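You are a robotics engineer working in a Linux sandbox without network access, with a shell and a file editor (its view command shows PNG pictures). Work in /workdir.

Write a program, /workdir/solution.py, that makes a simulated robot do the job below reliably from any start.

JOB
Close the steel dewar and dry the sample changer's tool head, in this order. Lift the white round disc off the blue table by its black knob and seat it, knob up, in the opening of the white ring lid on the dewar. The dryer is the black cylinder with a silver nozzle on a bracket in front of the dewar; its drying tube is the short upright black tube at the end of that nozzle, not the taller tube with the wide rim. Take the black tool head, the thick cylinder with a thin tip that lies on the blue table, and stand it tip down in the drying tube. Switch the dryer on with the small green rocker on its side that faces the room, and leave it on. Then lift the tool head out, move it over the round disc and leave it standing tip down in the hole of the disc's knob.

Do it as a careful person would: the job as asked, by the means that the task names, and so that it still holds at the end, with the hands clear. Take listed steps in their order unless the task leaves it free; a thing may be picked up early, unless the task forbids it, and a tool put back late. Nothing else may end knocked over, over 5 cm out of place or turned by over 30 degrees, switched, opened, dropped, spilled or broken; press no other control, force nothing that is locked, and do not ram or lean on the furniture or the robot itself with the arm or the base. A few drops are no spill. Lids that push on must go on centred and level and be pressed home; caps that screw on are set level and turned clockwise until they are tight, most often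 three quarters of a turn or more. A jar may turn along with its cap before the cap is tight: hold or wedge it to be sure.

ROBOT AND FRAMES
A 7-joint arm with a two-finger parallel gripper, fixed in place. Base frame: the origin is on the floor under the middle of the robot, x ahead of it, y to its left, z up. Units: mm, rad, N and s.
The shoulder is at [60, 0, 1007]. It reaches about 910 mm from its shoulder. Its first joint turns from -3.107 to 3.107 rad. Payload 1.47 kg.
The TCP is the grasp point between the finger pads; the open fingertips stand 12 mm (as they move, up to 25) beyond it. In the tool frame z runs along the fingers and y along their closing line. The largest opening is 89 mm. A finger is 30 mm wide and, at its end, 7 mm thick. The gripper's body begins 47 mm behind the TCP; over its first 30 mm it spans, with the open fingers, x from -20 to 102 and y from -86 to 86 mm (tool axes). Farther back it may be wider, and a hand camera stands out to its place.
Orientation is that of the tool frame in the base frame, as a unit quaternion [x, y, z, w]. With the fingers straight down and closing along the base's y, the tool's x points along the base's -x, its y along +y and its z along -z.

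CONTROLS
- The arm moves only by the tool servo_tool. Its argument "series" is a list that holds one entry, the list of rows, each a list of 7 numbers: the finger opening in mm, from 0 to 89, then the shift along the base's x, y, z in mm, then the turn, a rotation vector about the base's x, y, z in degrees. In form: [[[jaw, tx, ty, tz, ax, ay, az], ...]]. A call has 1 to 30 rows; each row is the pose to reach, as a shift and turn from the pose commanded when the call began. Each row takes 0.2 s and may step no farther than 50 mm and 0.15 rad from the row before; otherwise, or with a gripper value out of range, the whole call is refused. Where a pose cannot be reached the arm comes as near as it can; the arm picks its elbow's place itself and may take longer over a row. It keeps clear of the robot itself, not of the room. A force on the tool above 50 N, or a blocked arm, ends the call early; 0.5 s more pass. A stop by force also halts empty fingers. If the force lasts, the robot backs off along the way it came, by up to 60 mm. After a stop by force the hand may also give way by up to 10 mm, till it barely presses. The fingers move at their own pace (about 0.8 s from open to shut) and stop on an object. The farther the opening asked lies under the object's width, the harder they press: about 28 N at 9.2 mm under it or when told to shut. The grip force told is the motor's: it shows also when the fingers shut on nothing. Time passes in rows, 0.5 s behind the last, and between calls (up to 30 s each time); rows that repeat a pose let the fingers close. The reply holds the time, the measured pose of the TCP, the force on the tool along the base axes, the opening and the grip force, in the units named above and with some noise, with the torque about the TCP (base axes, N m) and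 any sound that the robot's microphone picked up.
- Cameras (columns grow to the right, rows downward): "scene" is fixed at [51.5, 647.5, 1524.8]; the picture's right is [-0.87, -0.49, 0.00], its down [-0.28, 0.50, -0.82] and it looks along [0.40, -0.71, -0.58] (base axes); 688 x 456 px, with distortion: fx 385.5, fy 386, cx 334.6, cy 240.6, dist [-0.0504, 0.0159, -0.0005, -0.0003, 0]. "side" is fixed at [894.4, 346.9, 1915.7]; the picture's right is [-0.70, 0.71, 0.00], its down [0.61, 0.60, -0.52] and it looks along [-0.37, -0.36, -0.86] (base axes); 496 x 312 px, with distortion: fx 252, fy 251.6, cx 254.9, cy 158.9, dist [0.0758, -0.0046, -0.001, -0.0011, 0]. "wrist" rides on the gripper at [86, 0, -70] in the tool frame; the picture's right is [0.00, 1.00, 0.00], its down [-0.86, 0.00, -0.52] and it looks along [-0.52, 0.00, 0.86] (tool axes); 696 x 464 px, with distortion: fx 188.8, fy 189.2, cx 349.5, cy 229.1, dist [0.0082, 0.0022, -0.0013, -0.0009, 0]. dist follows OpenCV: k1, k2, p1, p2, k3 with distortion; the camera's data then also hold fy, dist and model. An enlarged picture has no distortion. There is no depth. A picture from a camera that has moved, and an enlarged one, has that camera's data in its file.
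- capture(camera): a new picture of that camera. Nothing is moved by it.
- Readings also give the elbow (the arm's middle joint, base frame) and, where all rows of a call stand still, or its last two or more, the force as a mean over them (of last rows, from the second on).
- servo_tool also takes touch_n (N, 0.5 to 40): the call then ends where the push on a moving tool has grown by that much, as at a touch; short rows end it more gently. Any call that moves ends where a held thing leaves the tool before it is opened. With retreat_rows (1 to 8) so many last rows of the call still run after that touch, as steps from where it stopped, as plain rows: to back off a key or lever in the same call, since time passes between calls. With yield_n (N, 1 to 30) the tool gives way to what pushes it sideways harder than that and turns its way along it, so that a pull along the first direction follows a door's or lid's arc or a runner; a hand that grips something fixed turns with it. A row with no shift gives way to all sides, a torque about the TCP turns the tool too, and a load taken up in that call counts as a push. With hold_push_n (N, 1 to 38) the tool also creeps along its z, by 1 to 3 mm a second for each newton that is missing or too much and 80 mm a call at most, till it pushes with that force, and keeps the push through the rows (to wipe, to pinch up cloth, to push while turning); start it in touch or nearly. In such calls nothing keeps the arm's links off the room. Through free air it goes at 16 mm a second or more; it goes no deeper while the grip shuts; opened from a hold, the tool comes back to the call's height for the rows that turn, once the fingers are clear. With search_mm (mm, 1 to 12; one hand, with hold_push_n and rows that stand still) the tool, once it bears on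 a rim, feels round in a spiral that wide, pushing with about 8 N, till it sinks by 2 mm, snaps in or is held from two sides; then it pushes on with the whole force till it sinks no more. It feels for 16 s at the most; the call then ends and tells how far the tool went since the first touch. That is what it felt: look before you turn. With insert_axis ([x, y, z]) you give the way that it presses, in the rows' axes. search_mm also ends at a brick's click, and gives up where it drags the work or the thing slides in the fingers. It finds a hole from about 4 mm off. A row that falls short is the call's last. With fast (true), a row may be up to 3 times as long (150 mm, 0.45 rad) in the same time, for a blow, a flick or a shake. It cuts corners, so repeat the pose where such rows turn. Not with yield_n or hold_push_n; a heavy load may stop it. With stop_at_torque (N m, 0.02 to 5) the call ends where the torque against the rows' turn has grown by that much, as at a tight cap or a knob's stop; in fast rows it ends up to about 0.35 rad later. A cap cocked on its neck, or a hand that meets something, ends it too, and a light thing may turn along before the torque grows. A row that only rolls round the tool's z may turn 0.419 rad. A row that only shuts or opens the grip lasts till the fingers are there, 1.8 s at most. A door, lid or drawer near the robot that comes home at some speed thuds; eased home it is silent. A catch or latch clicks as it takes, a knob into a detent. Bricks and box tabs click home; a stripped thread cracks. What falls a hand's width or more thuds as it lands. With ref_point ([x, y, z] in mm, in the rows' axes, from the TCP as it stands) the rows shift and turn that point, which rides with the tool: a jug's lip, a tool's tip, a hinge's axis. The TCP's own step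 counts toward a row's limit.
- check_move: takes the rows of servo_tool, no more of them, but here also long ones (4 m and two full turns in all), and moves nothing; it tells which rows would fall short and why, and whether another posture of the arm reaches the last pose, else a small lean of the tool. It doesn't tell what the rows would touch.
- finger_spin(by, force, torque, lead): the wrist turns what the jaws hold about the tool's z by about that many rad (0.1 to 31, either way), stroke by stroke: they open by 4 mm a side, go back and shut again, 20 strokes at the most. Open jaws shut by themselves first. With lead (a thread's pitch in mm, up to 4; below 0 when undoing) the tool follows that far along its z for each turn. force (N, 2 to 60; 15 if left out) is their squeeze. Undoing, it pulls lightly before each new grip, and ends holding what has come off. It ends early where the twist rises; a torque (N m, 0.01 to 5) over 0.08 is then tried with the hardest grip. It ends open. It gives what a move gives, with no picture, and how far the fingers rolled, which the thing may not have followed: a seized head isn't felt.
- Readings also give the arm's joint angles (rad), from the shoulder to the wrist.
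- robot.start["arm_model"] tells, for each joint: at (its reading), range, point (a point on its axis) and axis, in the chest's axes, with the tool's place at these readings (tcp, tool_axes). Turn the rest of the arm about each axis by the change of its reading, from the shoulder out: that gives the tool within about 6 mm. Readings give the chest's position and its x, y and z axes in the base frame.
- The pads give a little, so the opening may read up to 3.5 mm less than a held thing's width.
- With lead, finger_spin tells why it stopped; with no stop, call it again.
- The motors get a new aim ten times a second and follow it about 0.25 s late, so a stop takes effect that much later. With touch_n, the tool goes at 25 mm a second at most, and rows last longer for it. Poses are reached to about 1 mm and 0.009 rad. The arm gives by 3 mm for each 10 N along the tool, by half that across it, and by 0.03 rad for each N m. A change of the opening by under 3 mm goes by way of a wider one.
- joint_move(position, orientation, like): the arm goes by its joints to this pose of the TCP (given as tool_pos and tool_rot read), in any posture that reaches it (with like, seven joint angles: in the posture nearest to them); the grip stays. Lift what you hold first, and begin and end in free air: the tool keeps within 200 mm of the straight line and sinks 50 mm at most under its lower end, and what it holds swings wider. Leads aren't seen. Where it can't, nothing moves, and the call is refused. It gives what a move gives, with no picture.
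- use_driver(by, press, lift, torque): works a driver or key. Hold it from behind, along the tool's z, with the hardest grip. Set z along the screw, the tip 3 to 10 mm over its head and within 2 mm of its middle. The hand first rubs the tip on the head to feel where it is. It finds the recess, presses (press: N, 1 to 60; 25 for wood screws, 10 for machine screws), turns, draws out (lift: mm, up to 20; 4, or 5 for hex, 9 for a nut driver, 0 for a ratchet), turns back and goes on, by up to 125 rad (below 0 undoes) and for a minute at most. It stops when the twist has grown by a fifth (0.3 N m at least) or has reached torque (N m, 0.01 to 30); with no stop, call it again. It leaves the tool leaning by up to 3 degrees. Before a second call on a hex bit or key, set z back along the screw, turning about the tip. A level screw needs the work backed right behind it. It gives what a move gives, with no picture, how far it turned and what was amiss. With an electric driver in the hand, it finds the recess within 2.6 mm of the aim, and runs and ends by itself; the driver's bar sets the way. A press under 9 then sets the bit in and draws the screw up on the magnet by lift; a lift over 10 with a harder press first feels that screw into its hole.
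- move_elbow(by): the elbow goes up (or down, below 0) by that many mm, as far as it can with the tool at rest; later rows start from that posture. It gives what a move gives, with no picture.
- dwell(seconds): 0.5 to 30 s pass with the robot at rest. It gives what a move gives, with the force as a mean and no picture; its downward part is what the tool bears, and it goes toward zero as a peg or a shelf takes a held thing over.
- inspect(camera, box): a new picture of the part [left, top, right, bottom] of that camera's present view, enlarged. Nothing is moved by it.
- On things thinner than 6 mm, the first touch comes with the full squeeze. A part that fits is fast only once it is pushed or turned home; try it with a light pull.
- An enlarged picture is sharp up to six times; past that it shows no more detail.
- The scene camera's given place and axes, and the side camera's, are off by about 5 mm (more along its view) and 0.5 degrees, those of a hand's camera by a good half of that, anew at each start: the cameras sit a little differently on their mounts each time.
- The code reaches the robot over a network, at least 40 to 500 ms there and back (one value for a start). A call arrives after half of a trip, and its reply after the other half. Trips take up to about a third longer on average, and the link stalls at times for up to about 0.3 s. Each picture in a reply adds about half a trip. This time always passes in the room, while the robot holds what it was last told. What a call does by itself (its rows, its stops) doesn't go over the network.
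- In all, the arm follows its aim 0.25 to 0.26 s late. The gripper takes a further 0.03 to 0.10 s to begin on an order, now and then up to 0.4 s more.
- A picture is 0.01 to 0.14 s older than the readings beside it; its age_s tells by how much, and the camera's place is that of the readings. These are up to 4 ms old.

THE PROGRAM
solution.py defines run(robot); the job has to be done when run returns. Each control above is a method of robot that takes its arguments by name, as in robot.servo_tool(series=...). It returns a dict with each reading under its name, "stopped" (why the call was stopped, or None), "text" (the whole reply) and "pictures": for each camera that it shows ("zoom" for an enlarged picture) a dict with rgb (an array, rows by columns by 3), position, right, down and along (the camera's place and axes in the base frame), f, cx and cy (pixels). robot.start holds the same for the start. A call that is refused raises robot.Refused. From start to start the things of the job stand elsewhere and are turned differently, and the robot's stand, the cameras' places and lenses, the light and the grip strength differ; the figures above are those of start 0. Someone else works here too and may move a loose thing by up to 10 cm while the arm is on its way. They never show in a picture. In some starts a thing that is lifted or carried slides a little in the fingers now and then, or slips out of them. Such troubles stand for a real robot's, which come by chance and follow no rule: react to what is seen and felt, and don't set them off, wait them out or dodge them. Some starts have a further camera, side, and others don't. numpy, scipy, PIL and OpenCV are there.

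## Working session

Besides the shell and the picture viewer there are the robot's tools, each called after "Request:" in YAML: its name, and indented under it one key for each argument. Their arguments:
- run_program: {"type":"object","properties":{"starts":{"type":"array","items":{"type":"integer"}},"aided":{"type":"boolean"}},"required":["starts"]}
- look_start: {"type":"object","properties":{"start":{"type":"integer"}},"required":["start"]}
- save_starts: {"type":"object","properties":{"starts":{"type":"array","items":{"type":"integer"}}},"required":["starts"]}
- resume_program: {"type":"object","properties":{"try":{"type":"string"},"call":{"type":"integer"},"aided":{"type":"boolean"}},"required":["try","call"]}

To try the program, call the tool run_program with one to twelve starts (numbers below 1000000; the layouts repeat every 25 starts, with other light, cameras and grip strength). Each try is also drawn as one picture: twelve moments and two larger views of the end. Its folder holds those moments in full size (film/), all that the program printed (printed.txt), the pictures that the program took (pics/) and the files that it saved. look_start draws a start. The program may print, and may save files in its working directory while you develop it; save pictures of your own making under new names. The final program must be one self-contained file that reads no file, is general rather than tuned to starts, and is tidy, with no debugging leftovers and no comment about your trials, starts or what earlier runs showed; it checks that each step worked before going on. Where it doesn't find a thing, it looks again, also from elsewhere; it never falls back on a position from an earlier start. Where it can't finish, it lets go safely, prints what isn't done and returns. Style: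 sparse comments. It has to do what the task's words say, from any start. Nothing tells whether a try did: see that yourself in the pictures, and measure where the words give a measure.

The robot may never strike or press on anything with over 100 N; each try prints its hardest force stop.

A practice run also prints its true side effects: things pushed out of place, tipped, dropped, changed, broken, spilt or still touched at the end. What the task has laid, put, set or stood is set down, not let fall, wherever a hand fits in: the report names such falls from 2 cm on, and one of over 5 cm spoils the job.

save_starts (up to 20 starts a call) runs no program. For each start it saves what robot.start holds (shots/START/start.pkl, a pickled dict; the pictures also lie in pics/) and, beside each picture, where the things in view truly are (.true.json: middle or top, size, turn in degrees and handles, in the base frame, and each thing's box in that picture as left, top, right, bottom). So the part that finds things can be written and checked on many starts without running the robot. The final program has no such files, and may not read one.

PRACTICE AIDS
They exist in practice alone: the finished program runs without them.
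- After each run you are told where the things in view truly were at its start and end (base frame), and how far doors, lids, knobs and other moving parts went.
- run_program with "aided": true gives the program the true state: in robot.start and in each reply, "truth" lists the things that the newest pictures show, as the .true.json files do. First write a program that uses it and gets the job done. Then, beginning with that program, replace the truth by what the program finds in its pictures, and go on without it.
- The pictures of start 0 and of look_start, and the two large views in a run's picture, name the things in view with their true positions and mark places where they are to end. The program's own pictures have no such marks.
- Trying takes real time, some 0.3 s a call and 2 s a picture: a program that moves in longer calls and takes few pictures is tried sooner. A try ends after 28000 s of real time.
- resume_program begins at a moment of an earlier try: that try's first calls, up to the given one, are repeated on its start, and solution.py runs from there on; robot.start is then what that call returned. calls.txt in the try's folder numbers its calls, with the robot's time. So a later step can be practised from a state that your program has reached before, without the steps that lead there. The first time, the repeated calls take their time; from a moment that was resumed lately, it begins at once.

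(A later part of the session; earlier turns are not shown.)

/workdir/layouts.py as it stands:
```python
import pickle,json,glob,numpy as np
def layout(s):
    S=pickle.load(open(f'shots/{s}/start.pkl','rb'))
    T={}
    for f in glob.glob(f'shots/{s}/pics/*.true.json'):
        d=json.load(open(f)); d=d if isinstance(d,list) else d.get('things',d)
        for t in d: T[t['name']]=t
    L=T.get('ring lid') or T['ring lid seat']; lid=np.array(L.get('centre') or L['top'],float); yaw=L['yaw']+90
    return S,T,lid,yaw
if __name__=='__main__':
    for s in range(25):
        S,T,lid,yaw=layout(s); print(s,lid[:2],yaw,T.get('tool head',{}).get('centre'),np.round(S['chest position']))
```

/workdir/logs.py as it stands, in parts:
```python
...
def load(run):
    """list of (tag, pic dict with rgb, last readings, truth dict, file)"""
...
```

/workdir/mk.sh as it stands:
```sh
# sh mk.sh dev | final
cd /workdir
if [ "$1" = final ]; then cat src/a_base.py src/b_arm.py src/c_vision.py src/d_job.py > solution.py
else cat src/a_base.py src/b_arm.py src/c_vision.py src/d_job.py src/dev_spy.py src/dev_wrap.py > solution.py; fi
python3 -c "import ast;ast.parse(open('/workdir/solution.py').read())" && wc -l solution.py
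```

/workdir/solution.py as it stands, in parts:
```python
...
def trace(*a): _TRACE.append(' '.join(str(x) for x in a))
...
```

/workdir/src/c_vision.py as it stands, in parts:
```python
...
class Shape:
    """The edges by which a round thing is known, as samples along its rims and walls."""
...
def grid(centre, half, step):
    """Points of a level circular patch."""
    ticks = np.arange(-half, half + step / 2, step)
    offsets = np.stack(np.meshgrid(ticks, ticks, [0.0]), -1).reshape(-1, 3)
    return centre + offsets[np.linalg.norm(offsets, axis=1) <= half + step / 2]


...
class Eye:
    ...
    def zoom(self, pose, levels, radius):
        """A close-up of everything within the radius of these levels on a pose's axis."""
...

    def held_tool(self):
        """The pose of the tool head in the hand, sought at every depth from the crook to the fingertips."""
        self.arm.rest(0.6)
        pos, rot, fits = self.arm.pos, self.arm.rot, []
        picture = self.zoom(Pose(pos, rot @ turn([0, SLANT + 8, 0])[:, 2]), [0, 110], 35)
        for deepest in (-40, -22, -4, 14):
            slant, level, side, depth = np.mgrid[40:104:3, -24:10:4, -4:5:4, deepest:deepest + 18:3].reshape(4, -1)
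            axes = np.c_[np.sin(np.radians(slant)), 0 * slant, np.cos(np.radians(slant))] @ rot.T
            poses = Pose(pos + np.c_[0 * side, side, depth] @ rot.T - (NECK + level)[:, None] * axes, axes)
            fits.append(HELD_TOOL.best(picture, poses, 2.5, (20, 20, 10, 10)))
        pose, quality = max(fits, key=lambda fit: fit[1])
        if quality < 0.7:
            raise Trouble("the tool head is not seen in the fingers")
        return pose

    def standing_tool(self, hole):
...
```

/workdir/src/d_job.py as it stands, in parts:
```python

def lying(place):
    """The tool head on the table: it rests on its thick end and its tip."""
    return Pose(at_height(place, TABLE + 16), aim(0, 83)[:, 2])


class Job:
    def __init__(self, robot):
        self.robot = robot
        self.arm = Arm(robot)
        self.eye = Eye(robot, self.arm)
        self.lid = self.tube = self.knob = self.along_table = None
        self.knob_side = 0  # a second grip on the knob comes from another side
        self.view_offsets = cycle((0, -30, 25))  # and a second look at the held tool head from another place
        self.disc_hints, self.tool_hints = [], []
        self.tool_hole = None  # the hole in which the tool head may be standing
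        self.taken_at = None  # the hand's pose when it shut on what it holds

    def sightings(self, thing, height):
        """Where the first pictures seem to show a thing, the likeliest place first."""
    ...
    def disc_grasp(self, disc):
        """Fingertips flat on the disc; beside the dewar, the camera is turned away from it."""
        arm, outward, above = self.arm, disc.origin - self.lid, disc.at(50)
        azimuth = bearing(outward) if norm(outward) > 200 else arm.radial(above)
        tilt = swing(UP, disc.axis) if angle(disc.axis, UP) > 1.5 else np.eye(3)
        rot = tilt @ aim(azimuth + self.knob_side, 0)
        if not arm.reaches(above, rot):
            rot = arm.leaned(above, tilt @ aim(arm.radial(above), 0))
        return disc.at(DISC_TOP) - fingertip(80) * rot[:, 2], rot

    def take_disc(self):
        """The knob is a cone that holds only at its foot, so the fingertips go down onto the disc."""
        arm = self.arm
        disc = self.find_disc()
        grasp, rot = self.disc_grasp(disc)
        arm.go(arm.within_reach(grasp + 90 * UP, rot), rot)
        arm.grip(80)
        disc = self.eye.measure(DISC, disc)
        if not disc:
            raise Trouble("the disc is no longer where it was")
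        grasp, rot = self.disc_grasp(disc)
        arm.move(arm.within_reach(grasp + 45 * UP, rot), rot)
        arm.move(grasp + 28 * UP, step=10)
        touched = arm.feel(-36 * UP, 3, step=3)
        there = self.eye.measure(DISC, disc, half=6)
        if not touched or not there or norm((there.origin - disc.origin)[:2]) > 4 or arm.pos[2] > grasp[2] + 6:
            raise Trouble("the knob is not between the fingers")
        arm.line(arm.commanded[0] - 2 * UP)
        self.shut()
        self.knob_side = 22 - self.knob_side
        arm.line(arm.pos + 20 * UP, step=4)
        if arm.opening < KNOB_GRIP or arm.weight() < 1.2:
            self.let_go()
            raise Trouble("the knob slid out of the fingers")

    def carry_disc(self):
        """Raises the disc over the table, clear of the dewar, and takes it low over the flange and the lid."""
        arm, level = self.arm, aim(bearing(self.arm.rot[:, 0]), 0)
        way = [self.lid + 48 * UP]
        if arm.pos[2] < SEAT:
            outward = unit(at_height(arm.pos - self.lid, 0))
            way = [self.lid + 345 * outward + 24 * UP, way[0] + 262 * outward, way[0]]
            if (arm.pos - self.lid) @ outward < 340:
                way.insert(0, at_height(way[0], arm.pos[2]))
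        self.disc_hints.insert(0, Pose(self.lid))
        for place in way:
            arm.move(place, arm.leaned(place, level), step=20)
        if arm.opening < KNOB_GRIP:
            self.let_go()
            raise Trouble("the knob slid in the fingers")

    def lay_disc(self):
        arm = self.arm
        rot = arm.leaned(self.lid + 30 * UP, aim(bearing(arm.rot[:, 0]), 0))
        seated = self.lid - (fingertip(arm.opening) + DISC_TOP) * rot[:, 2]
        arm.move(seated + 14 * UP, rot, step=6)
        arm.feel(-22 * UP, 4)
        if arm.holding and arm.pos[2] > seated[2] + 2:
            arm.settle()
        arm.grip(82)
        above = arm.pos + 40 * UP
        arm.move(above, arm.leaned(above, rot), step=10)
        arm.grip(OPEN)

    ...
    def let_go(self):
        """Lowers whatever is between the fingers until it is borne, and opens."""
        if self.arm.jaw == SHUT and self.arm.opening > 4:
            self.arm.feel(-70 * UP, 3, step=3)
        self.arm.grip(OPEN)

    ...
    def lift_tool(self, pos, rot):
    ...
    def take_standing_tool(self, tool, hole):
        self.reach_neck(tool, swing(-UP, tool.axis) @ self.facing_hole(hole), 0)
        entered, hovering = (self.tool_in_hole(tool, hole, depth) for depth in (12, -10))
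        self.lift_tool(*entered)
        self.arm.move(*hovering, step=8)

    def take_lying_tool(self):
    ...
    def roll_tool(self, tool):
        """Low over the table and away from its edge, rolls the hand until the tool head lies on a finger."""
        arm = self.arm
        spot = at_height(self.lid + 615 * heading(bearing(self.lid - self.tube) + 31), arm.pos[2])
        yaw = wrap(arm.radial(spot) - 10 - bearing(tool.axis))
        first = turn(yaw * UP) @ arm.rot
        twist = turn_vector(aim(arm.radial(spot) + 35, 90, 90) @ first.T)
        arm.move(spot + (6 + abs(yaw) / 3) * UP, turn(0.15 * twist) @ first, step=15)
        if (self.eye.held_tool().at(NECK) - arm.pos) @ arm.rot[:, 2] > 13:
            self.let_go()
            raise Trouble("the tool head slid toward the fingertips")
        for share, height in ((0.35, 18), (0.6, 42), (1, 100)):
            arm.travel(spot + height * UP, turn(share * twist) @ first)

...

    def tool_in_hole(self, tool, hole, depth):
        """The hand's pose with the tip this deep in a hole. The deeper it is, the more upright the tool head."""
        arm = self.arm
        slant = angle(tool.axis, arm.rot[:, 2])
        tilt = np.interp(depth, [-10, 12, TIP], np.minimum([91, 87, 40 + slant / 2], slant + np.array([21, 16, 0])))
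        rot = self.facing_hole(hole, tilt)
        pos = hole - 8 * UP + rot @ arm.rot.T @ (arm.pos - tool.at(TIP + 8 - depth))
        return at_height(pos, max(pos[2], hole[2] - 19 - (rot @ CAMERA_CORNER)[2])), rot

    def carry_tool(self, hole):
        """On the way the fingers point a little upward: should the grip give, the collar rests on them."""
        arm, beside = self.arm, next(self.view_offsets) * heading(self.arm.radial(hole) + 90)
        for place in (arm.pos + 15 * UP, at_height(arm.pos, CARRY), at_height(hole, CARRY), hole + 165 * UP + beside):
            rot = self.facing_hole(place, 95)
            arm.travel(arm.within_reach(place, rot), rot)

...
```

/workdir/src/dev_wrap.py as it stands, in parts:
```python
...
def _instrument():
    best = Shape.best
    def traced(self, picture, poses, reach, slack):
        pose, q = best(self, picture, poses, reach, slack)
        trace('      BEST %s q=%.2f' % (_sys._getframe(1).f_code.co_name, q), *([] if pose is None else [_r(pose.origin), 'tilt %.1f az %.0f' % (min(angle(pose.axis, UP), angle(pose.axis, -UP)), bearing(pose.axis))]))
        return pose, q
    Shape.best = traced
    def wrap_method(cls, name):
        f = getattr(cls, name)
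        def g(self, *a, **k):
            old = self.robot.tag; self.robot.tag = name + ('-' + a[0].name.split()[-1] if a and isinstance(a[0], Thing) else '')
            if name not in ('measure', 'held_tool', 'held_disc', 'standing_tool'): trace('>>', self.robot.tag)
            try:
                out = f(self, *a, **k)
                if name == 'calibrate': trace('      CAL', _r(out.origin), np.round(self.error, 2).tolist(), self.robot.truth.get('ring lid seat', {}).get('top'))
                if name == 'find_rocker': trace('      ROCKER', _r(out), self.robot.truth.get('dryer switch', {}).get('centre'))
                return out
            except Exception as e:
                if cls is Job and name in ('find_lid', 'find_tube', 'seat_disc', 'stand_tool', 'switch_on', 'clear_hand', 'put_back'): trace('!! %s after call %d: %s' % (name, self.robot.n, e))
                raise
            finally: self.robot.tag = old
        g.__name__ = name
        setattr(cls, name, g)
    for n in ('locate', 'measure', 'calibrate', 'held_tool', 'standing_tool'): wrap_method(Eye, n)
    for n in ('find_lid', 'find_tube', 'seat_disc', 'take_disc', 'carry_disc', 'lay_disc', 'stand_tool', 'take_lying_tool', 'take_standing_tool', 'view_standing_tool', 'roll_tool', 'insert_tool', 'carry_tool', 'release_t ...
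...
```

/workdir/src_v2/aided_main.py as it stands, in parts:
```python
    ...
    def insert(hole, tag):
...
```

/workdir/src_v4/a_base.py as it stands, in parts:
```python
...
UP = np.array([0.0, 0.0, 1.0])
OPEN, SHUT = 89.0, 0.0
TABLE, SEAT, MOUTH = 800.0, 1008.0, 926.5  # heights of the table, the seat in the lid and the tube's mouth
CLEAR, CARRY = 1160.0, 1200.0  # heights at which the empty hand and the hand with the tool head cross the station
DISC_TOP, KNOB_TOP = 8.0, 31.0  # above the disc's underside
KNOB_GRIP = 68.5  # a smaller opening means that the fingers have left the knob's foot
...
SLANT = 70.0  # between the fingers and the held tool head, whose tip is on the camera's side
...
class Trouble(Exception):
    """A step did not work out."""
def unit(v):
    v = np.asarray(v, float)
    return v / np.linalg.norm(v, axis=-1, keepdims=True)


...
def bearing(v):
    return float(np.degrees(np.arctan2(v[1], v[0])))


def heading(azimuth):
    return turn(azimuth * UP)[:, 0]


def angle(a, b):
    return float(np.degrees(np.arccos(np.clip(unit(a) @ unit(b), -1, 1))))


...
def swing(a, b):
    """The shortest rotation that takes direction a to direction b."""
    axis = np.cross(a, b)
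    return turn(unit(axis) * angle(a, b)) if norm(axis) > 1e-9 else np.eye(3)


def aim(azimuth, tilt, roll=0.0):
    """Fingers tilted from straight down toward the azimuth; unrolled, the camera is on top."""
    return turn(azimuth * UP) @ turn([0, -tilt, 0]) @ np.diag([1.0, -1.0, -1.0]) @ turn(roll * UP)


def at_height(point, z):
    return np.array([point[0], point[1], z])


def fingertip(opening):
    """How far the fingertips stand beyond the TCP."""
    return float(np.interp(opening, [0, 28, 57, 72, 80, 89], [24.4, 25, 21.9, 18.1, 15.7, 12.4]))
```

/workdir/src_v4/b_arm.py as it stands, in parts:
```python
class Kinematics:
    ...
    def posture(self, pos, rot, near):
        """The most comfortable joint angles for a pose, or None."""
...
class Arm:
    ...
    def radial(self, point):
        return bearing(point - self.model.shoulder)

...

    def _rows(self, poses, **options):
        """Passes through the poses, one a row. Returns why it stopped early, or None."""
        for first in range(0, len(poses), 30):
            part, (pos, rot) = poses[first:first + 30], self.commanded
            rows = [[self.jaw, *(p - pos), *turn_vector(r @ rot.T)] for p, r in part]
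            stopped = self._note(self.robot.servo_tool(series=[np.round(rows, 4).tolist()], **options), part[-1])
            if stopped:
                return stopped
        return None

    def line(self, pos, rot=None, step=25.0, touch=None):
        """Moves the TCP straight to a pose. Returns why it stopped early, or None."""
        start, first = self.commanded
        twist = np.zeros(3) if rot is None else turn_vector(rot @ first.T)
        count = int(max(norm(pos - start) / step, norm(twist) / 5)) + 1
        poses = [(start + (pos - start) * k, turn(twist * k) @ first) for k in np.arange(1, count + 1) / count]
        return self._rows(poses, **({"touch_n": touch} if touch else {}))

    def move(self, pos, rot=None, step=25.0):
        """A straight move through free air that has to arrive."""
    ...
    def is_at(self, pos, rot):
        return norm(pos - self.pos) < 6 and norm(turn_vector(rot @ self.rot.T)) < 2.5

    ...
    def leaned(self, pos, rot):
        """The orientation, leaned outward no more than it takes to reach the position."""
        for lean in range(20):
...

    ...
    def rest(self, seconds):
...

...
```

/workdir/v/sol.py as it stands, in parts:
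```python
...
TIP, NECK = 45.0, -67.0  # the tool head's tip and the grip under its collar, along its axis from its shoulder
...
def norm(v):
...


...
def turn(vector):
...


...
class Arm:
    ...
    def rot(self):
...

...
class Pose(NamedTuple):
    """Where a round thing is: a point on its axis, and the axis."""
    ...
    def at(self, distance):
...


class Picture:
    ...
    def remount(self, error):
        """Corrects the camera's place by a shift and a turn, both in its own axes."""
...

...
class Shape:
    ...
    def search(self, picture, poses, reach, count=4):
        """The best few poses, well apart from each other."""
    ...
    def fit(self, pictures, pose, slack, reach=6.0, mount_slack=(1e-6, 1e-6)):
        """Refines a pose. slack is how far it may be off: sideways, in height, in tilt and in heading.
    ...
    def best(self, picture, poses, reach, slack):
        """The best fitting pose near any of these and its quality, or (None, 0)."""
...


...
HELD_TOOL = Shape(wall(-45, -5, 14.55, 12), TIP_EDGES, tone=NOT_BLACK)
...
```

View /workdir/v/m.png

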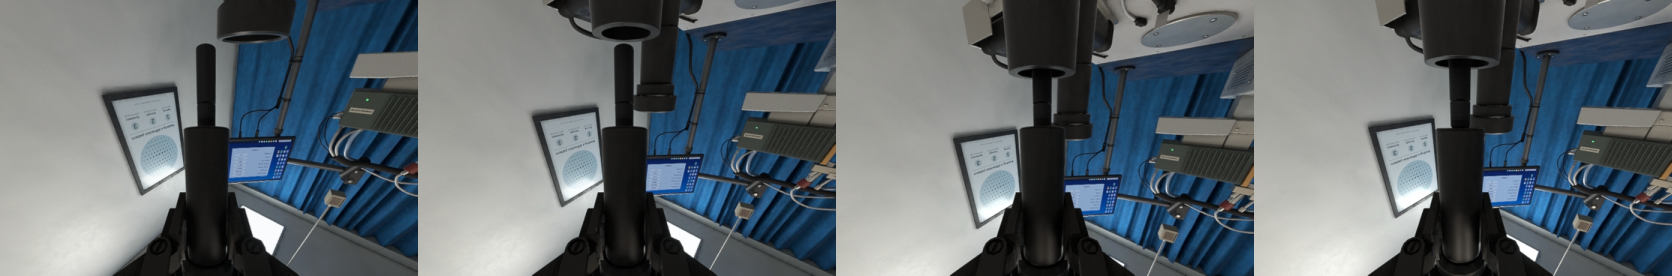

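```bash
cd /workdir; cat t41.py | head -40; sh mk.sh final; cp solution.py v/sol.py; sh mk.sh dev
cat > t44.py <<'E'
import sys,glob,pickle; sys.path.insert(0,'v')
from sol import *
def pic(e):
    d=dict(e['pics']['zoom']); d['rgb']=cv2.imdecode(d['png'],1); return Picture(d)
import re
for run in sorted(glob.glob('runs/050*')):
    L=pickle.load(open(run+'/log.pkl','rb')); T=open(run+'/trace.txt').read()
    err=np.array(eval(re.search(r'CAL \[.*?\] (\[.*?\])',T).group(1)))
    prior=None; last=None
    for k,e in enumerate(L):
        if e['tag']=='carry_tool': prior=None; last='carry'
        if e['tag']=='held_tool' and e['call']=='inspect' and last=='carry':
            P=pic(e).remount(err); pos=np.array(e['last']['tool_pos']); rot=Rotation.from_quat(e['last']['tool_rot']).as_matrix()
            if prior is None:
                fits=[]
                for deepest in (-40, -22, -4, 14):
                    slant, level, side, depth = np.mgrid[40:104:3, -24:10:4, -4:5:4, deepest:deepest + 18:3].reshape(4, -1)
                    axes = np.c_[np.sin(np.radians(slant)), 0 * slant, np.cos(np.radians(slant))] @ rot.T
                    poses = Pose(pos + np.c_[0 * side, side, depth] @ rot.T - (NECK + level)[:, None] * axes, axes)
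                    fits.append(HELD_TOOL.best(P, poses, 2.5, (20, 20, 10, 10)))
                p,q=max(fits,key=lambda f:f[1]); prior=Pose((p.origin-pos)@rot,p.axis@rot)
                print(run[5:],'first %.2f'%q)
            else:
                out=[]
                for dz,dx,da in ((0,0,0),(0,7,0),(3,0,0),(-3,0,0),(6,0,0),(-6,0,0),(12,0,0),(-12,0,0),(30,0,0),(0,0,6),(0,0,-6)):
                    ax=turn([0,da,0])@prior.axis; o=prior.at(NECK)-NECK*ax+[0,0,dz]+dx*ax
                    w=Pose(pos+rot@o,rot@ax)
                    p,q,_=HELD_TOOL.fit([P],w,(0.3,0.3,0.3,0.3),1.5)
                    out.append('%.2f/%.1f'%(q,norm(p.at(TIP)-w.at(TIP))))
                print('    ',*out)
E
python3 t44.py
```

```text
from t36 import *
import time
from multiprocessing import Pool
E=[(r[5:],)+e for r in sorted(glob.glob('runs/04[56]*')) for e in entries(r) if e[3]]
sh=Shape(wall(-45,-5,14.55,12),wall(4,12,5.4,3),TIP_EDGES,tone=NOT_BLACK)
def one(a):
    name,pic,pos,rot,t=a
    c=(np.array(t['centre'])-pos)@rot
    s='%s %s'%(name,np.round(c))
    for ss,ls,ds in ((2,3,2.5),(3,4,3)):
        fits=[];t0=time.time()
        for deepest in (-40,-22,-4,14):
            slant,level,depth,side=np.mgrid[40:104:ss,-24:10:ls,deepest:deepest+18:ds,-4:5:4].reshape(4,-1)
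            axes=np.c_[np.sin(np.radians(slant)),0*slant,np.cos(np.radians(slant))]@rot.T
            fits.append(sh.best(pic,Pose(pos+np.c_[0*side,side,depth]@rot.T-(NECK+level)[:,None]*axes,axes),2.5,(20,20,10,10)))
        p,q=max(fits,key=lambda f:f[1]); e=(p.at(-47)-pos)@rot
        s+=' | q %.2f err %.1f sl %.0f tip %s'%(q,norm(e-c),angle(p.axis,rot[:,2]),np.round((p.at(30)-pos)@rot))
    return s+' %.1fs'%(time.time()-t0)
with Pool(4) as P: print('\n'.join(P.map(one,E)))
942 solution.py
1009 solution.py
050_start0 first 0.95
     0.93/0.3 0.62/0.3 0.71/0.4 0.64/0.5 0.31/0.1 0.43/0.2 0.17/0.1 0.40/0.1 0.12/0.0 0.52/0.5 0.52/0.2
     0.69/0.2 0.50/0.2 0.43/0.1 0.48/0.3 0.34/0.1 0.34/0.2 0.22/0.2 0.41/0.0 0.26/0.2 0.43/0.2 0.55/0.1
050_start0 first 0.95
     0.84/0.1 0.53/0.1 0.66/0.5 0.71/0.4 0.28/0.4 0.43/0.1 0.12/0.5 0.21/0.2 0.14/0.1 0.53/0.3 0.43/0.6
     0.69/0.1 0.53/0.1 0.53/0.1 0.55/0.3 0.33/0.3 0.43/0.1 0.19/0.3 0.34/0.3 0.14/0.0 0.57/0.4 0.38/0.3
050_start0 first 0.91
     0.86/0.5 0.64/0.1 0.55/0.2 0.69/0.2 0.40/0.4 0.41/0.1 0.19/0.4 0.24/0.4 0.12/0.0 0.53/0.1 0.45/0.4
     0.52/0.1 0.52/0.2 0.52/0.1 0.53/0.3 0.22/0.1 0.41/0.3 0.17/0.3 0.26/0.2 0.12/0.1 0.55/0.3 0.38/0.2
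050_start0 first 0.90
     0.86/0.2 0.63/0.1 0.55/0.4 0.74/0.4 0.33/0.1 0.48/0.2 0.19/0.4 0.21/0.3 0.14/0.1 0.47/0.4 0.47/0.5
     0.53/0.2 0.55/0.1 0.50/0.2 0.57/0.4 0.21/0.0 0.55/0.3 0.19/0.2 0.22/0.2 0.17/0.2 0.62/0.4 0.34/0.2
050_start0 first 0.93
     0.83/0.1 0.72/0.1 0.78/0.7 0.62/0.2 0.34/0.3 0.34/0.1 0.16/0.4 0.21/0.4 0.21/0.1 0.40/0.3 0.43/0.5
     0.55/0.1 0.48/0.1 0.60/0.3 0.60/0.1 0.41/0.4 0.38/0.1 0.10/0.2 0.22/0.3 0.24/0.0 0.48/0.1 0.50/0.5
050_start0 first 0.90
     0.81/0.1 0.68/0.2 0.57/0.5 0.72/0.4 0.34/0.4 0.55/0.3 0.19/0.5 0.22/0.2 0.19/0.1 0.65/0.4 0.47/0.6
     0.55/0.2 0.46/0.3 0.45/0.2 0.53/0.0 0.28/0.3 0.53/0.2 0.10/0.1 0.23/0.1 0.17/0.3 0.60/0.2 0.24/0.3
050_start15 first 1.00
     1.00/0.4 0.81/0.4 0.52/0.2 0.64/0.6 0.38/0.2 0.41/0.3 0.21/0.4 0.36/0.1 0.07/0.0 0.44/0.3 0.52/0.4
     0.72/0.1 0.63/0.0 0.50/0.5 0.53/0.2 0.34/0.3 0.26/0.2 0.12/0.1 0.26/0.1 0.14/0.1 0.38/0.2 0.36/0.3
050_start15 first 0.91
     0.91/0.4 0.72/0.3 0.78/0.2 0.59/0.3 0.43/0.1 0.34/0.2 0.21/0.3 0.40/0.2 0.05/0.1 0.34/0.3 0.57/0.5
     0.72/0.3 0.60/0.0 0.71/0.2 0.52/0.1 0.40/0.3 0.28/0.1 0.17/0.2 0.22/0.1 0.10/0.0 0.38/0.3 0.45/0.4
050_start18 first 0.93
     0.88/0.1 0.64/0.2 0.66/0.5 0.60/0.3 0.47/0.4 0.40/0.4 0.12/0.1 0.36/0.4 0.24/0.3 0.48/0.3 0.45/0.3
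     0.74/0.0 0.59/0.1 0.60/0.3 0.53/0.3 0.36/0.3 0.43/0.1 0.14/0.1 0.14/0.3 0.07/0.0 0.45/0.2 0.52/0.3
050_start18 first 0.95
     0.95/0.2 0.62/0.2 0.60/0.4 0.59/0.3 0.47/0.4 0.22/0.2 0.16/0.1 0.29/0.4 0.16/0.0 0.26/0.2 0.55/0.6
     0.72/0.0 0.62/0.1 0.50/0.4 0.57/0.3 0.22/0.2 0.24/0.1 0.16/0.2 0.22/0.3 0.12/0.1 0.41/0.4 0.40/0.1
050_start18 first 0.86
     0.76/0.1 0.47/0.1 0.74/0.6 0.62/0.5 0.47/0.5 0.40/0.1 0.33/0.5 0.48/0.3 0.16/0.0 0.69/0.4 0.45/0.6
     0.67/0.2 0.53/0.1 0.79/0.2 0.47/0.1 0.47/0.5 0.36/0.1 0.31/0.4 0.40/0.4 0.24/0.1 0.34/0.4 0.60/0.7
050_start20 first 0.97
     0.97/0.4 0.67/0.3 0.57/0.4 0.62/0.6 0.43/0.2 0.33/0.2 0.16/0.1 0.21/0.3 0.24/0.4 0.29/0.3 0.50/0.1
     0.72/0.3 0.59/0.2 0.40/0.1 0.55/0.4 0.34/0.0 0.31/0.1 0.14/0.1 0.19/0.4 0.19/0.0 0.48/0.2 0.50/0.1
050_start20 first 0.95
     0.84/0.3 0.72/0.2 0.69/0.3 0.62/0.1 0.47/0.4 0.47/0.3 0.19/0.2 0.31/0.3 0.26/0.3 0.69/0.5 0.53/0.3
     0.69/0.2 0.57/0.0 0.62/0.3 0.38/0.1 0.28/0.0 0.33/0.2 0.22/0.3 0.26/0.2 0.12/0.1 0.48/0.3 0.50/0.2
050_start3 first 0.97
     0.93/0.3 0.69/0.1 0.67/0.3 0.67/0.4 0.40/0.3 0.28/0.1 0.17/0.5 0.21/0.3 0.03/0.0 0.52/0.3 0.50/0.5
     0.72/0.2 0.61/0.2 0.62/0.2 0.38/0.1 0.33/0.3 0.16/0.1 0.07/0.1 0.19/0.3 0.12/0.0 0.48/0.3 0.48/0.4
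050_start3 first 0.86
     0.62/0.1 0.78/0.1 0.62/0.2 0.47/0.2 0.36/0.1 0.41/0.1 0.17/0.3 0.31/0.5 0.07/0.1 0.45/0.4 0.34/0.3
     0.55/0.1 0.67/0.1 0.55/0.0 0.43/0.2 0.34/0.2 0.26/0.2 0.12/0.2 0.22/0.1 0.19/0.1 0.33/0.3 0.33/0.3
050_start6 first 0.95
     0.95/0.1 0.76/0.1 0.70/0.3 0.73/0.3 0.49/0.5 0.44/0.1 0.22/0.3 0.31/0.2 0.08/0.1 0.48/0.4 0.61/0.4
     0.89/0.2 0.74/0.2 0.70/0.3 0.61/0.3 0.34/0.3 0.37/0.1 0.20/0.0 0.38/0.2 0.04/0.0 0.52/0.3 0.59/0.4
050_start6 first 0.91
     0.93/0.3 0.62/0.1 0.52/0.4 0.69/0.4 0.16/0.4 0.41/0.1 0.24/0.3 0.36/0.2 0.03/0.1 0.52/0.5 0.31/0.3
     0.76/0.2 0.59/0.1 0.45/0.3 0.55/0.2 0.16/0.1 0.24/0.2 0.19/0.1 0.22/0.2 0.09/0.0 0.31/0.2 0.34/0.2
```

```bash
cd /workdir; cat > t45.py <<'E'
exec(open('t44.py').read().split("for run in")[0])
cases=[]
for run in sorted(glob.glob('runs/050*')):
    L=pickle.load(open(run+'/log.pkl','rb')); T=open(run+'/trace.txt').read()
    err=np.array(eval(re.search(r'CAL \[.*?\] (\[.*?\])',T).group(1)))
    prior=None; last=None
    for k,e in enumerate(L):
        if e['tag']=='carry_tool': prior=None; last='carry'
        if e['tag']=='held_tool' and e['call']=='inspect' and last=='carry':
            P=pic(e).remount(err); pos=np.array(e['last']['tool_pos']); rot=Rotation.from_quat(e['last']['tool_rot']).as_matrix()
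            if prior is None:
                fits=[]
                for deepest in (-40, -22, -4, 14):
                    slant, level, side, depth = np.mgrid[40:104:3, -24:10:4, -4:5:4, deepest:deepest + 18:3].reshape(4, -1)
                    axes = np.c_[np.sin(np.radians(slant)), 0 * slant, np.cos(np.radians(slant))] @ rot.T
                    poses = Pose(pos + np.c_[0 * side, side, depth] @ rot.T - (NECK + level)[:, None] * axes, axes)
                    fits.append(HELD_TOOL.best(P, poses, 2.5, (20, 20, 10, 10)))
                p,q=max(fits,key=lambda f:f[1]); prior=Pose((p.origin-pos)@rot,p.axis@rot)
            else: cases.append((P,pos,rot,prior))
for slack,reach in (((0.3,)*4,1.5),((1,1,1,1),2),((2,2,2,2),2),((1,3,1,1),2),((3,3,3,3),3)):
    print(slack,reach)
    for dz,dx,da in ((0,0,0),(0,7,0),(6,0,0),(-6,0,0),(12,0,0),(-12,0,0),(30,0,0),(0,0,10),(0,0,-10),(30,-10,-15)):
        Q=[];D=[]
        for P,pos,rot,prior in cases:
            ax=turn([0,da,0])@prior.axis; o=prior.at(NECK)-NECK*ax+[0,0,dz]+dx*ax
            w=Pose(pos+rot@o,rot@ax)
            p,q,_=HELD_TOOL.fit([P],w,slack,reach); Q.append(q); D.append(norm(p.at(TIP)-w.at(TIP)))
        print('   ',dz,dx,da,'q',np.percentile(Q,[0,10,50,90,100]).round(2),'d',np.percentile(D,[0,50,100]).round(1))
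E
python3 t45.py
```

```text
(0.3, 0.3, 0.3, 0.3) 1.5
    0 0 0 q [0.52 0.55 0.76 0.94 1.  ] d [0.  0.2 0.5]
    0 7 0 q [0.46 0.51 0.62 0.73 0.81] d [0.  0.1 0.4]
    6 0 0 q [0.16 0.22 0.34 0.47 0.49] d [0.  0.3 0.5]
    -6 0 0 q [0.16 0.25 0.39 0.48 0.55] d [0.1 0.2 0.4]
    12 0 0 q [0.07 0.12 0.17 0.22 0.33] d [0.  0.2 0.5]
    -12 0 0 q [0.14 0.21 0.25 0.4  0.48] d [0.  0.3 0.5]
    30 0 0 q [0.03 0.06 0.14 0.24 0.26] d [0.  0.1 0.4]
    0 0 10 q [0.16 0.26 0.37 0.49 0.57] d [0.  0.3 0.5]
    0 0 -10 q [0.17 0.18 0.3  0.47 0.59] d [0.  0.3 0.8]
    30 -10 -15 q [0.03 0.05 0.12 0.18 0.31] d [0.  0.  0.1]
(1, 1, 1, 1) 2
    0 0 0 q [0.55 0.58 0.82 0.95 1.  ] d [0.1 0.4 3.5]
    0 7 0 q [0.48 0.53 0.63 0.78 0.83] d [0.2 0.7 2.4]
    6 0 0 q [0.38 0.44 0.54 0.78 0.88] d [0.8 1.7 4.7]
    -6 0 0 q [0.41 0.52 0.63 0.72 0.81] d [0.6 1.6 4. ]
    12 0 0 q [0.26 0.35 0.44 0.51 0.67] d [0.  1.7 2.8]
    -12 0 0 q [0.24 0.26 0.38 0.47 0.59] d [0.3 1.4 3.1]
    30 0 0 q [0.14 0.2  0.3  0.37 0.6 ] d [0.3 1.3 2.2]
    0 0 10 q [0.33 0.41 0.52 0.61 0.71] d [0.3 1.1 1.9]
    0 0 -10 q [0.29 0.36 0.45 0.53 0.58] d [0.5 1.  1.9]
    30 -10 -15 q [0.1  0.14 0.22 0.36 0.5 ] d [0.1 1.7 2.9]
(2, 2, 2, 2) 2
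    0 0 0 q [0.55 0.6  0.84 0.94 1.  ] d [0.1 0.7 4.1]
    0 7 0 q [0.52 0.56 0.64 0.79 0.84] d [0.2 1.6 3. ]
    6 0 0 q [0.55 0.6  0.82 0.95 1.  ] d [1.9 4.7 6.8]
    -6 0 0 q [0.57 0.63 0.75 0.93 1.  ] d [1.  4.4 8.8]
    12 0 0 q [0.29 0.4  0.7  0.94 0.98] d [ 1.3  6.8 11.6]
    -12 0 0 q [0.28 0.36 0.55 0.77 0.84] d [ 1.3  4.5 10.3]
    30 0 0 q [0.24 0.29 0.34 0.43 0.48] d [0.5 1.7 3.2]
    0 0 10 q [0.45 0.5  0.6  0.72 0.86] d [0.6 3.3 5.1]
    0 0 -10 q [0.36 0.4  0.5  0.57 0.65] d [0.8 3.2 7.8]
    30 -10 -15 q [0.16 0.19 0.29 0.38 0.41] d [0.2 2.2 4.9]
(1, 3, 1, 1) 2
    0 0 0 q [0.48 0.57 0.82 0.94 1.  ] d [0.1 0.5 3.7]
    0 7 0 q [0.47 0.52 0.61 0.77 0.83] d [0.3 0.9 3.2]
    6 0 0 q [0.38 0.42 0.54 0.8  0.86] d [0.9 1.7 4.1]
    -6 0 0 q [0.43 0.52 0.63 0.74 0.79] d [0.7 1.6 4.2]
    12 0 0 q [0.31 0.36 0.45 0.51 0.65] d [0.6 2.  4.5]
    -12 0 0 q [0.19 0.28 0.4  0.46 0.52] d [0.6 2.2 3.7]
    30 0 0 q [0.14 0.19 0.29 0.38 0.47] d [0.4 1.6 3.7]
    0 0 10 q [0.34 0.4  0.5  0.6  0.73] d [0.3 1.2 3.6]
    0 0 -10 q [0.34 0.4  0.47 0.55 0.58] d [0.5 1.2 5.1]
    30 -10 -15 q [0.09 0.14 0.25 0.41 0.5 ] d [0.2 2.4 4.7]
(3, 3, 3, 3) 3
    0 0 0 q [0.57 0.64 0.83 0.94 1.  ] d [0.  0.8 4.4]
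    0 7 0 q [0.53 0.54 0.67 0.81 0.88] d [0.7 2.  6.4]
    6 0 0 q [0.57 0.62 0.84 0.94 1.  ] d [1.4 5.7 8.2]
    -6 0 0 q [0.55 0.63 0.77 0.95 1.  ] d [1.4 5.2 9.3]
    12 0 0 q [0.43 0.54 0.79 0.94 1.  ] d [ 6.  10.4 13.4]
    -12 0 0 q [0.43 0.57 0.72 0.92 1.  ] d [ 2.  9. 12.]
    30 0 0 q [0.26 0.31 0.37 0.48 0.53] d [ 0.5  3.  18.8]
    0 0 10 q [0.48 0.55 0.67 0.79 0.93] d [ 0.9  5.6 18.1]
    0 0 -10 q [0.43 0.49 0.62 0.91 0.97] d [ 1.7  9.7 19.4]
    30 -10 -15 q [0.22 0.24 0.3  0.39 0.45] d [1.1 3.1 5.8]
```

```bash
cd /workdir; python3 - <<'E'
import pickle,numpy as np
s=pickle.load(open('shots/0/start.pkl','rb')); print(s['arm_model']['range'])
E
python3 layouts.py | head -40; cat t42.py | head -20
```

```text
[[-3.05433, 3.05433], [-2.02458, 2.05949], [-3.05433, 3.05433], [-0.05236, 3.15905], [-3.05433, 3.05433], [-1.65806, 3.10669], [-3.05433, 3.05433]]
0 [ 679. -218.] 0.0 [652.0, 422.0, 825.0] [  -0.    0. 1007.]
1 [ 679. -168.] 0.0 [652.0, 472.0, 825.0] [  -0.    0. 1007.]
2 [528. 291.] 45.0 [56.0, 724.0, 825.0] [  -0.   -0. 1007.]
3 [493. 326.] 45.0 [21.0, 760.0, 825.0] [  -0.   -0. 1007.]
4 [528. 362.] 45.0 [56.0, 795.0, 825.0] [  -0.    0. 1007.]
5 [528. 362.] 45.0 [56.0, 795.0, 825.0] [  -0.    0. 1007.]
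6 [563. 326.] 45.0 [91.0, 760.0, 825.0] [  -0.   -0. 1007.]
7 [ 629. -168.] 0.0 [602.0, 472.0, 825.0] [   0.   -0. 1007.]
8 [ 479. -318.] 0.0 [452.0, 322.0, 825.0] [  -0.   -0. 1007.]
9 [528. 291.] 45.0 [56.0, 724.0, 825.0] [  -0.    0. 1007.]
10 [ 679. -168.] 0.0 [652.0, 472.0, 825.0] [  -0.    0. 1007.]
11 [ 629. -168.] 0.0 [602.0, 472.0, 825.0] [  -0.   -0. 1007.]
12 [ 679. -218.] 0.0 [652.0, 422.0, 825.0] [  -0.    0. 1007.]
13 [ 629. -218.] 0.0 [602.0, 422.0, 825.0] [  -0.   -0. 1007.]
14 [528. 291.] 45.0 [56.0, 724.0, 825.0] [   0.   -0. 1007.]
15 [493. 255.] 45.0 [21.0, 689.0, 825.0] [  -0.   -0. 1007.]
16 [528. 362.] 45.0 [56.0, 795.0, 825.0] [   0.    0. 1007.]
17 [ 629. -168.] 0.0 [602.0, 472.0, 825.0] [  -0.   -0. 1007.]
18 [528. 362.] 45.0 [56.0, 795.0, 825.0] [   0.   -0. 1007.]
19 [ 429. -268.] 0.0 [402.0, 372.0, 825.0] [  -0.   -0. 1007.]
20 [599. 291.] 45.0 [127.0, 725.0, 825.0] [   0.    0. 1007.]
21 [ 629. -218.] 0.0 [602.0, 422.0, 825.0] [   0.   -0. 1007.]
22 [528. 291.] 45.0 [56.0, 724.0, 825.0] [  -0.   -0. 1007.]
23 [ 679. -168.] 0.0 [652.0, 472.0, 825.0] [   0.    0. 1007.]
24 [ 629. -168.] 0.0 [602.0, 472.0, 825.0] [   0.   -0. 1007.]
import sys,numpy as np
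sys.path.insert(0,'v'); from sol import *
from layouts import layout
from multiprocessing import Pool
np.set_printoptions(precision=2,suppress=True,linewidth=220)
TILT=float(sys.argv[1])
def one(a):
    s,(u,v)=a
    S,T,lid,yaw=layout(s); K=Kinematics(S)
    c=at_height(lid+turn(yaw*UP)@[u,v,0],827); rad=bearing(c-K.shoulder)
    out='%2d (%d,%d) d=%.0f rad=%.0f'%(s,u,v,norm((c-K.shoulder)[:2]),rad-yaw)
    for side in (-60,-30,0,30,60):
        az=rad+side; p=c-90*heading(az)+11*UP
        q=K.posture(p,aim(az,TILT,90),np.zeros(7)); 
        if q is None: out+=' | %3d   --              '%side; continue
        pts=K.forward(q)[2]
        out+=' | %3d q4 %.1f q6 %.1f q7 %4.1f'%(side,q[3],q[5],q[6])
    return out
if __name__=='__main__':
    with Pool(4) as P: print('\n'.join(P.map(one,[(s,uv) for s in (19,8,15,0,4,10) for uv in ((0,360),(60,490))])))
```

```bash
cd /workdir; rm -rf src_v5; cp -r src src_v5; python3 - <<'E'
import re
def sub(path, old, new):
    s=open(path).read(); assert s.count(old)==1,(path,old,s.count(old)); open(path,'w').write(s.replace(old,new))
sub('src/c_vision.py','''    def held_tool(self):
        """The pose of the tool head in the hand, sought at every depth from the crook to the fingertips."""
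        self.arm.rest(0.6)
        pos, rot, fits = self.arm.pos, self.arm.rot, []
        picture = self.zoom(Pose(pos, rot @ turn([0, SLANT + 8, 0])[:, 2]), [0, 110], 35)
        for deepest in (-40, -22, -4, 14):
            slant, level, side, depth = np.mgrid[40:104:3, -24:10:4, -4:5:4, deepest:deepest + 18:3].reshape(4, -1)
            axes = np.c_[np.sin(np.radians(slant)), 0 * slant, np.cos(np.radians(slant))] @ rot.T
            poses = Pose(pos + np.c_[0 * side, side, depth] @ rot.T - (NECK + level)[:, None] * axes, axes)
            fits.append(HELD_TOOL.best(picture, poses, 2.5, (20, 20, 10, 10)))
        pose, quality = max(fits, key=lambda fit: fit[1])
        if quality < 0.7:
            raise Trouble("the tool head is not seen in the fingers")
        return pose
''','''    def hand_view(self):
        """A close-up of what the fingers hold, with the camera's place given in the tool frame."""
        self.arm.rest(0.6)
        pos, rot = self.arm.pos, self.arm.rot
        picture = self.zoom(Pose(pos, rot @ turn([0, SLANT + 8, 0])[:, 2]), [0, 110], 35)
        picture.eye, picture.axes = (picture.eye - pos) @ rot, picture.axes @ rot
        return picture

    def held_tool(self):
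        """The tool head's pose in the tool frame, sought at every depth from the crook to the fingertips."""
        picture, fits = self.hand_view(), []
        for deepest in (-40, -22, -4, 14):
            slant, level, side, depth = np.mgrid[40:104:3, -24:10:4, -4:5:4, deepest:deepest + 18:3].reshape(4, -1)
            axes = np.c_[np.sin(np.radians(slant)), 0 * slant, np.cos(np.radians(slant))]
            poses = Pose(np.c_[0 * side, side, depth] - (NECK + level)[:, None] * axes, axes)
            fits.append(HELD_TOOL.best(picture, poses, 2.5, (20, 20, 10, 10)))
        held, quality = max(fits, key=lambda fit: fit[1])
        if quality < 0.7:
            raise Trouble("the tool head is not seen in the fingers")
        return held

    def still_holds(self, held):
        return HELD_TOOL.fit([self.hand_view()], held, (0.3, 0.3, 0.3, 0.3), 1.5)[1] > 0.4
''')
sub('src/d_job.py','''        entered, hovering = (self.tool_in_hole(tool, hole, depth) for depth in (12, -10))
        self.lift_tool(*entered)
        self.arm.move(*hovering, step=8)
''','''        held = Pose((tool.origin - self.arm.pos) @ self.arm.rot, tool.axis @ self.arm.rot)
        self.lift_tool(*self.tool_in_hole(held, hole, 12))
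        self.arm.move(*self.tool_in_hole(held, hole, -10), step=8)
''')
sub('src/d_job.py','''        if (self.eye.held_tool().at(NECK) - arm.pos) @ arm.rot[:, 2] > 13:''','''        if self.eye.held_tool().at(NECK)[2] > 13:''')
sub('src/d_job.py','''    def tool_in_hole(self, tool, hole, depth):
        """The hand's pose with the tip this deep in a hole. The deeper it is, the more upright the tool head."""
        arm = self.arm
        slant = angle(tool.axis, arm.rot[:, 2])
''','''    def tool_in_hole(self, held, hole, depth):
        """The hand's pose with the tip this deep in a hole. The deeper it is, the more upright the tool head."""
        slant = angle(held.axis, UP)
''')
sub('src/d_job.py','''        pos = hole - 8 * UP + rot @ arm.rot.T @ (arm.pos - tool.at(TIP + 8 - depth))
''','''        pos = hole - 8 * UP - rot @ held.at(TIP + 8 - depth)
''')
sub('src/d_job.py','''        for place in (arm.pos + 15 * UP, at_height(arm.pos, CARRY), at_height(hole, CARRY), hole + 165 * UP + beside):
''','''        across = [at_height(arm.pos, CARRY), at_height(hole, CARRY)] if norm((arm.pos - hole)[:2]) > 120 else []
        for place in (arm.pos + 15 * UP, *across, hole + 165 * UP + beside):
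''')
sub('src/d_job.py','''        arm = self.arm
        tool = self.eye.held_tool()
        for depth in (-10, 12):
            arm.line(*self.tool_in_hole(tool, hole, depth), step=8, touch=4)
            tool = self.eye.held_tool()
        if norm(tool.at(TIP - 12) - hole) > 8:
            raise Trouble("the tool head's tip missed the hole")
        pos, rot = self.tool_in_hole(tool, hole, TIP + 6)
''','''        arm, held = self.arm, self.eye.held_tool()
        for depth in (-10, 12):
            pos, rot = self.tool_in_hole(held, hole, depth)
            arm.line(pos, rot, step=8, touch=4)
            if not self.eye.still_holds(held):
                raise Trouble("the tool head slid in the fingers")
        if not arm.is_at(pos, rot):
            raise Trouble("the tool head's tip missed the hole")
        pos, rot = self.tool_in_hole(held, hole, TIP + 6)
''')
# ---- ramp
sub('src/a_base.py','''TABLE, SEAT, MOUTH = 800.0, 1008.0, 926.5  # heights of the table, the seat in the lid and the tube's mouth
''','''TABLE, SEAT, MOUTH = 800.0, 1008.0, 926.5  # heights of the table, the seat in the lid and the tube's mouth
LID_EDGE, FLANGE_EDGE = (157.0, 1018.0), (217.0, 999.5)  # radius and height
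''')
sub('src/b_arm.py','''    def _rows(self, poses, **options):''','''    def follow(self, poses, **options):''')
s=open('src/b_arm.py').read().replace('self._rows(','self.follow('); open('src/b_arm.py','w').write(s)
sub('src/d_job.py','''            rot = arm.leaned(above, tilt @ aim(arm.radial(above), 0))''','''            rot = arm.leaned(above, tilt @ aim(arm.radial(above) + 180, 0))''')
sub('src/d_job.py','''        self.knob_side = 22 - self.knob_side
''','''        self.knob_side, self.disc_axis = 22 - self.knob_side, disc.axis @ arm.rot
''')
sub('src/d_job.py','''        self.taken_at = None  # the hand's pose when it shut on what it holds
''','''        self.taken_at = None  # the hand's pose when it shut on what it holds
        self.disc_axis = None  # of the held disc, in the tool frame
''')
s=open('src/d_job.py').read()
a=s.index('    def carry_disc(self):'); b=s.index('        arm.move(seated + 14 * UP, rot, step=6)')
s=s[:a]+'''    def disc_at(self, centre, azimuth, pitch=0.0):
        """The hand's pose that holds the disc there, with the camera toward the azimuth."""
        rot = turn(-pitch * heading(azimuth)) @ aim(azimuth, 0) @ swing(self.disc_axis, -UP)
        rot = self.arm.leaned(centre + 30 * UP, rot)
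        return centre - (fingertip(72) + DISC_TOP) * rot[:, 2], rot

    def skimming(self, pos, rot):
        """The pose at the height at which the held disc just clears the flange and the lid."""
        underside = pos + (fingertip(72) + DISC_TOP) * rot[:, 2] + grid(0 * UP, 95, 2) @ (rot @ swing(-UP, self.disc_axis)).T
        distance = np.linalg.norm((underside - self.lid)[:, :2], axis=1)
        floor = np.select([distance < radius + 1 for radius, _ in (LID_EDGE, FLANGE_EDGE)], [LID_EDGE[1], FLANGE_EDGE[1]], TABLE)
        return pos + (GAP + (floor - underside[:, 2]).max()) * UP, rot

    def ramp(self, outward):
        azimuth = bearing(outward) + 90
        return [self.skimming(*self.disc_at(self.lid + r * outward, azimuth, np.interp(r, *PITCH))) for r in range(305, 0, -STEP)]

    def carry_disc(self):
        """Raises the disc beside the dewar and skims it up over the flange and the lid. One finger leads and one
        follows, so that a disc that slides down from its foot is borne and stays between them."""
        arm, outward = self.arm, unit(at_height(self.arm.pos - self.lid, 0))
        self.disc_hints.insert(0, Pose(self.lid))
        if arm.pos[2] < SEAT:
            ramp = self.ramp(outward)
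            if (arm.pos - self.lid) @ outward < 335:
                arm.move(at_height(self.lid + 340 * outward, arm.pos[2]))
            arm.move(ramp[0][0] + 35 * outward + 3 * UP, ramp[0][1], step=20)
            if arm.follow(ramp):
                passed = np.argmin([norm(pos - arm.pos) for pos, _ in ramp])
                arm.follow(ramp[passed + 1:])
        if arm.opening < KNOB_GRIP:
            self.let_go()
            raise Trouble("the knob slid in the fingers")

    def lay_disc(self):
        arm = self.arm
        seated, rot = self.disc_at(self.lid, bearing(arm.rot[:, 0]))
'''+s[b:]
s=s.replace('''def lying(place):''','''GAP, STEP, PITCH = 3.0, 15, ([115, 165, 258, 305], [0, 17, 17, 0])


def lying(place):''')
open('src/d_job.py','w').write(s)
E
sed -i "s/'held_tool', 'held_disc', 'standing_tool'/'held_tool', 'still_holds', 'standing_tool'/; s/for n in ('locate', 'measure', 'calibrate', 'held_tool', 'standing_tool')/for n in ('locate', 'measure', 'calibrate', 'held_tool', 'still_holds', 'standing_tool')/" src/dev_wrap.py
python3 - <<'E'
s=open('/workdir/src/dev_wrap.py').read()
s=s.replace("    Shape.best = traced\n","""    Shape.best = traced
    fit = Shape.fit
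    def traced_fit(self, *a, **k):
        out = fit(self, *a, **k)
        if _sys._getframe(1).f_code.co_name == 'still_holds': trace('      STILL q=%.2f' % out[1])
        return out
    Shape.fit = traced_fit
""")
open('/workdir/src/dev_wrap.py','w').write(s)
E
cat > t46.py <<'E'
import sys,time; sys.path.insert(0,'v')
from sol import *
from layouts import layout
class R:
    Refused=Exception
for s in (0,19,20,4):
    S,T,lid,yaw=layout(s); r=R(); r.start=S
    j=Job(r); j.lid=at_height(lid,SEAT); j.disc_axis=-UP; out=heading(yaw+90)
    t=time.time(); W=j.ramp(out); print(s,'%.1fs'%(time.time()-t))
    for p,rot in W[::1 if s==0 else 4]:
        c=p+26.1*rot[:,2]; q=j.arm.model.posture(p,rot,np.zeros(7))
        print('  r %.0f z %.1f pitch %.1f lean %.1f'%((c-lid)@out,c[2],np.degrees(np.arcsin(-rot[:,2]@out)),np.degrees(np.arcsin(rot[:,2]@heading(yaw)))),q.round(2))
E
sh mk.sh final; cp solution.py v/sol.py; python3 t46.py
```

```text
974 solution.py
0 14.0s
  r 305 z 1002.5 pitch 0.0 lean 0.0 [-0.17  0.61  0.51  1.08 -0.29  1.52 -2.86]
  r 290 z 1011.5 pitch -5.4 lean 0.0 [-0.31  0.62  0.64  1.09 -0.26  1.51 -2.89]
  r 275 z 1020.4 pitch -10.9 lean 0.0 [-0.44  0.65  0.77  1.08 -0.25  1.52 -2.92]
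  r 260 z 1029.1 pitch -16.3 lean 0.0 [ 0.27  0.61 -0.57  1.03  0.59  1.63  2.94]
  r 245 z 1048.8 pitch -17.0 lean 0.0 [ 0.19  0.63 -0.52  0.93  0.59  1.7   2.95]
  r 230 z 1048.8 pitch -17.0 lean 0.0 [ 0.14  0.64 -0.48  0.91  0.57  1.71  2.93]
  r 215 z 1048.8 pitch -17.0 lean 0.0 [ 0.09  0.65 -0.45  0.89  0.56  1.72  2.92]
  r 200 z 1048.8 pitch -17.0 lean 0.0 [ 0.05  0.66 -0.41  0.87  0.54  1.73  2.91]
  r 185 z 1048.8 pitch -17.0 lean 0.0 [-0.    0.67 -0.38  0.84  0.52  1.75  2.9 ]
  r 170 z 1048.8 pitch -17.0 lean 0.0 [-0.05  0.69 -0.34  0.8   0.5   1.76  2.89]
  r 155 z 1043.3 pitch -13.6 lean 0.0 [-0.04  0.68 -0.35  0.81  0.45  1.74  2.88]
  r 140 z 1035.0 pitch -8.5 lean 0.0 [ 0.    0.66 -0.39  0.87  0.38  1.69  2.86]
  r 125 z 1026.6 pitch -3.4 lean 0.0 [ 0.06  0.65 -0.43  0.93  0.31  1.63  2.86]
  r 110 z 1021.0 pitch 0.0 lean 0.0 [ 0.07  0.64 -0.45  0.97  0.26  1.58  2.85]
  r 95 z 1021.0 pitch 0.0 lean 0.0 [ 0.02  0.65 -0.41  0.94  0.24  1.59  2.84]
  r 80 z 1021.0 pitch 0.0 lean 0.0 [-0.03  0.66 -0.37  0.91  0.23  1.6   2.82]
  r 65 z 1021.0 pitch 0.0 lean 0.0 [-0.08  0.68 -0.33  0.87  0.21  1.61  2.81]
  r 50 z 1021.0 pitch 0.0 lean 0.0 [-0.13  0.71 -0.29  0.82  0.19  1.63  2.8 ]
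  r 35 z 1021.0 pitch 0.0 lean 0.0 [-0.18  0.74 -0.25  0.77  0.17  1.65  2.79]
  r 20 z 1021.0 pitch 0.0 lean 0.0 [-0.23  0.78 -0.21  0.7   0.15  1.68  2.78]
  r 5 z 1022.7 pitch 0.3 lean 0.9 [-0.26  0.77 -0.18  0.7   0.13  1.66  2.77]
19 15.6s
  r 305 z 1002.5 pitch 0.0 lean 0.0 [ 0.87 -0.47 -0.64  2.22 -0.28  1.32 -2.78]
  r 245 z 1048.8 pitch -17.0 lean 0.0 [-0.59 -0.34  0.27  2.07  0.37  1.51  2.76]
  r 185 z 1048.8 pitch -17.0 lean 0.0 [-0.47 -0.25  0.05  2.    0.28  1.52  2.69]
  r 125 z 1026.6 pitch -3.4 lean 0.0 [-0.52 -0.26  0.1   2.06  0.08  1.37  2.7 ]
  r 65 z 1021.0 pitch 0.0 lean 0.0 [-0.5  -0.2  -0.    2.02  0.    1.32  2.64]
  r 5 z 1021.0 pitch 0.0 lean 0.0 [-0.62 -0.09 -0.    1.91  0.    1.32  2.52]
20 13.0s
  r 305 z 1002.5 pitch 0.0 lean 0.0 [ 0.72  0.48  0.4   1.26 -0.18  1.44 -2.82]
  r 245 z 1048.8 pitch -17.0 lean 0.0 [ 1.2   0.47 -0.64  1.21  0.57  1.59  2.97]
  r 185 z 1048.8 pitch -17.0 lean 0.0 [ 1.    0.47 -0.49  1.18  0.5   1.62  2.91]
  r 125 z 1026.6 pitch -3.4 lean 0.0 [ 1.05  0.46 -0.55  1.24  0.29  1.52  2.89]
  r 65 z 1021.0 pitch 0.0 lean 0.0 [ 0.9   0.47 -0.44  1.22  0.2   1.49  2.85]
  r 5 z 1021.0 pitch 0.0 lean 0.0 [ 0.69  0.52 -0.3   1.12  0.15  1.52  2.78]
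4 14.7s
  r 305 z 1002.5 pitch 0.0 lean 0.0 [ 1.06  0.6   0.16  1.04 -0.09  1.51 -2.72]
  r 245 z 1048.8 pitch -17.0 lean 0.0 [ 0.56  0.48  0.56  1.2   0.04  1.44 -2.87]
  r 185 z 1048.8 pitch -17.0 lean 0.0 [ 0.32  0.5   0.76  1.24 -0.05  1.46 -2.92]
  r 125 z 1026.6 pitch -3.4 lean 0.0 [ 0.36  0.48  0.68  1.26 -0.24  1.49 -2.92]
  r 65 z 1021.0 pitch 0.0 lean 0.0 [ 1.29  0.49 -0.74  1.28  0.33  1.49  2.94]
  r 5 z 1021.0 pitch 0.0 lean 0.0 [ 1.06  0.46 -0.55  1.26  0.24  1.48  2.89]
```

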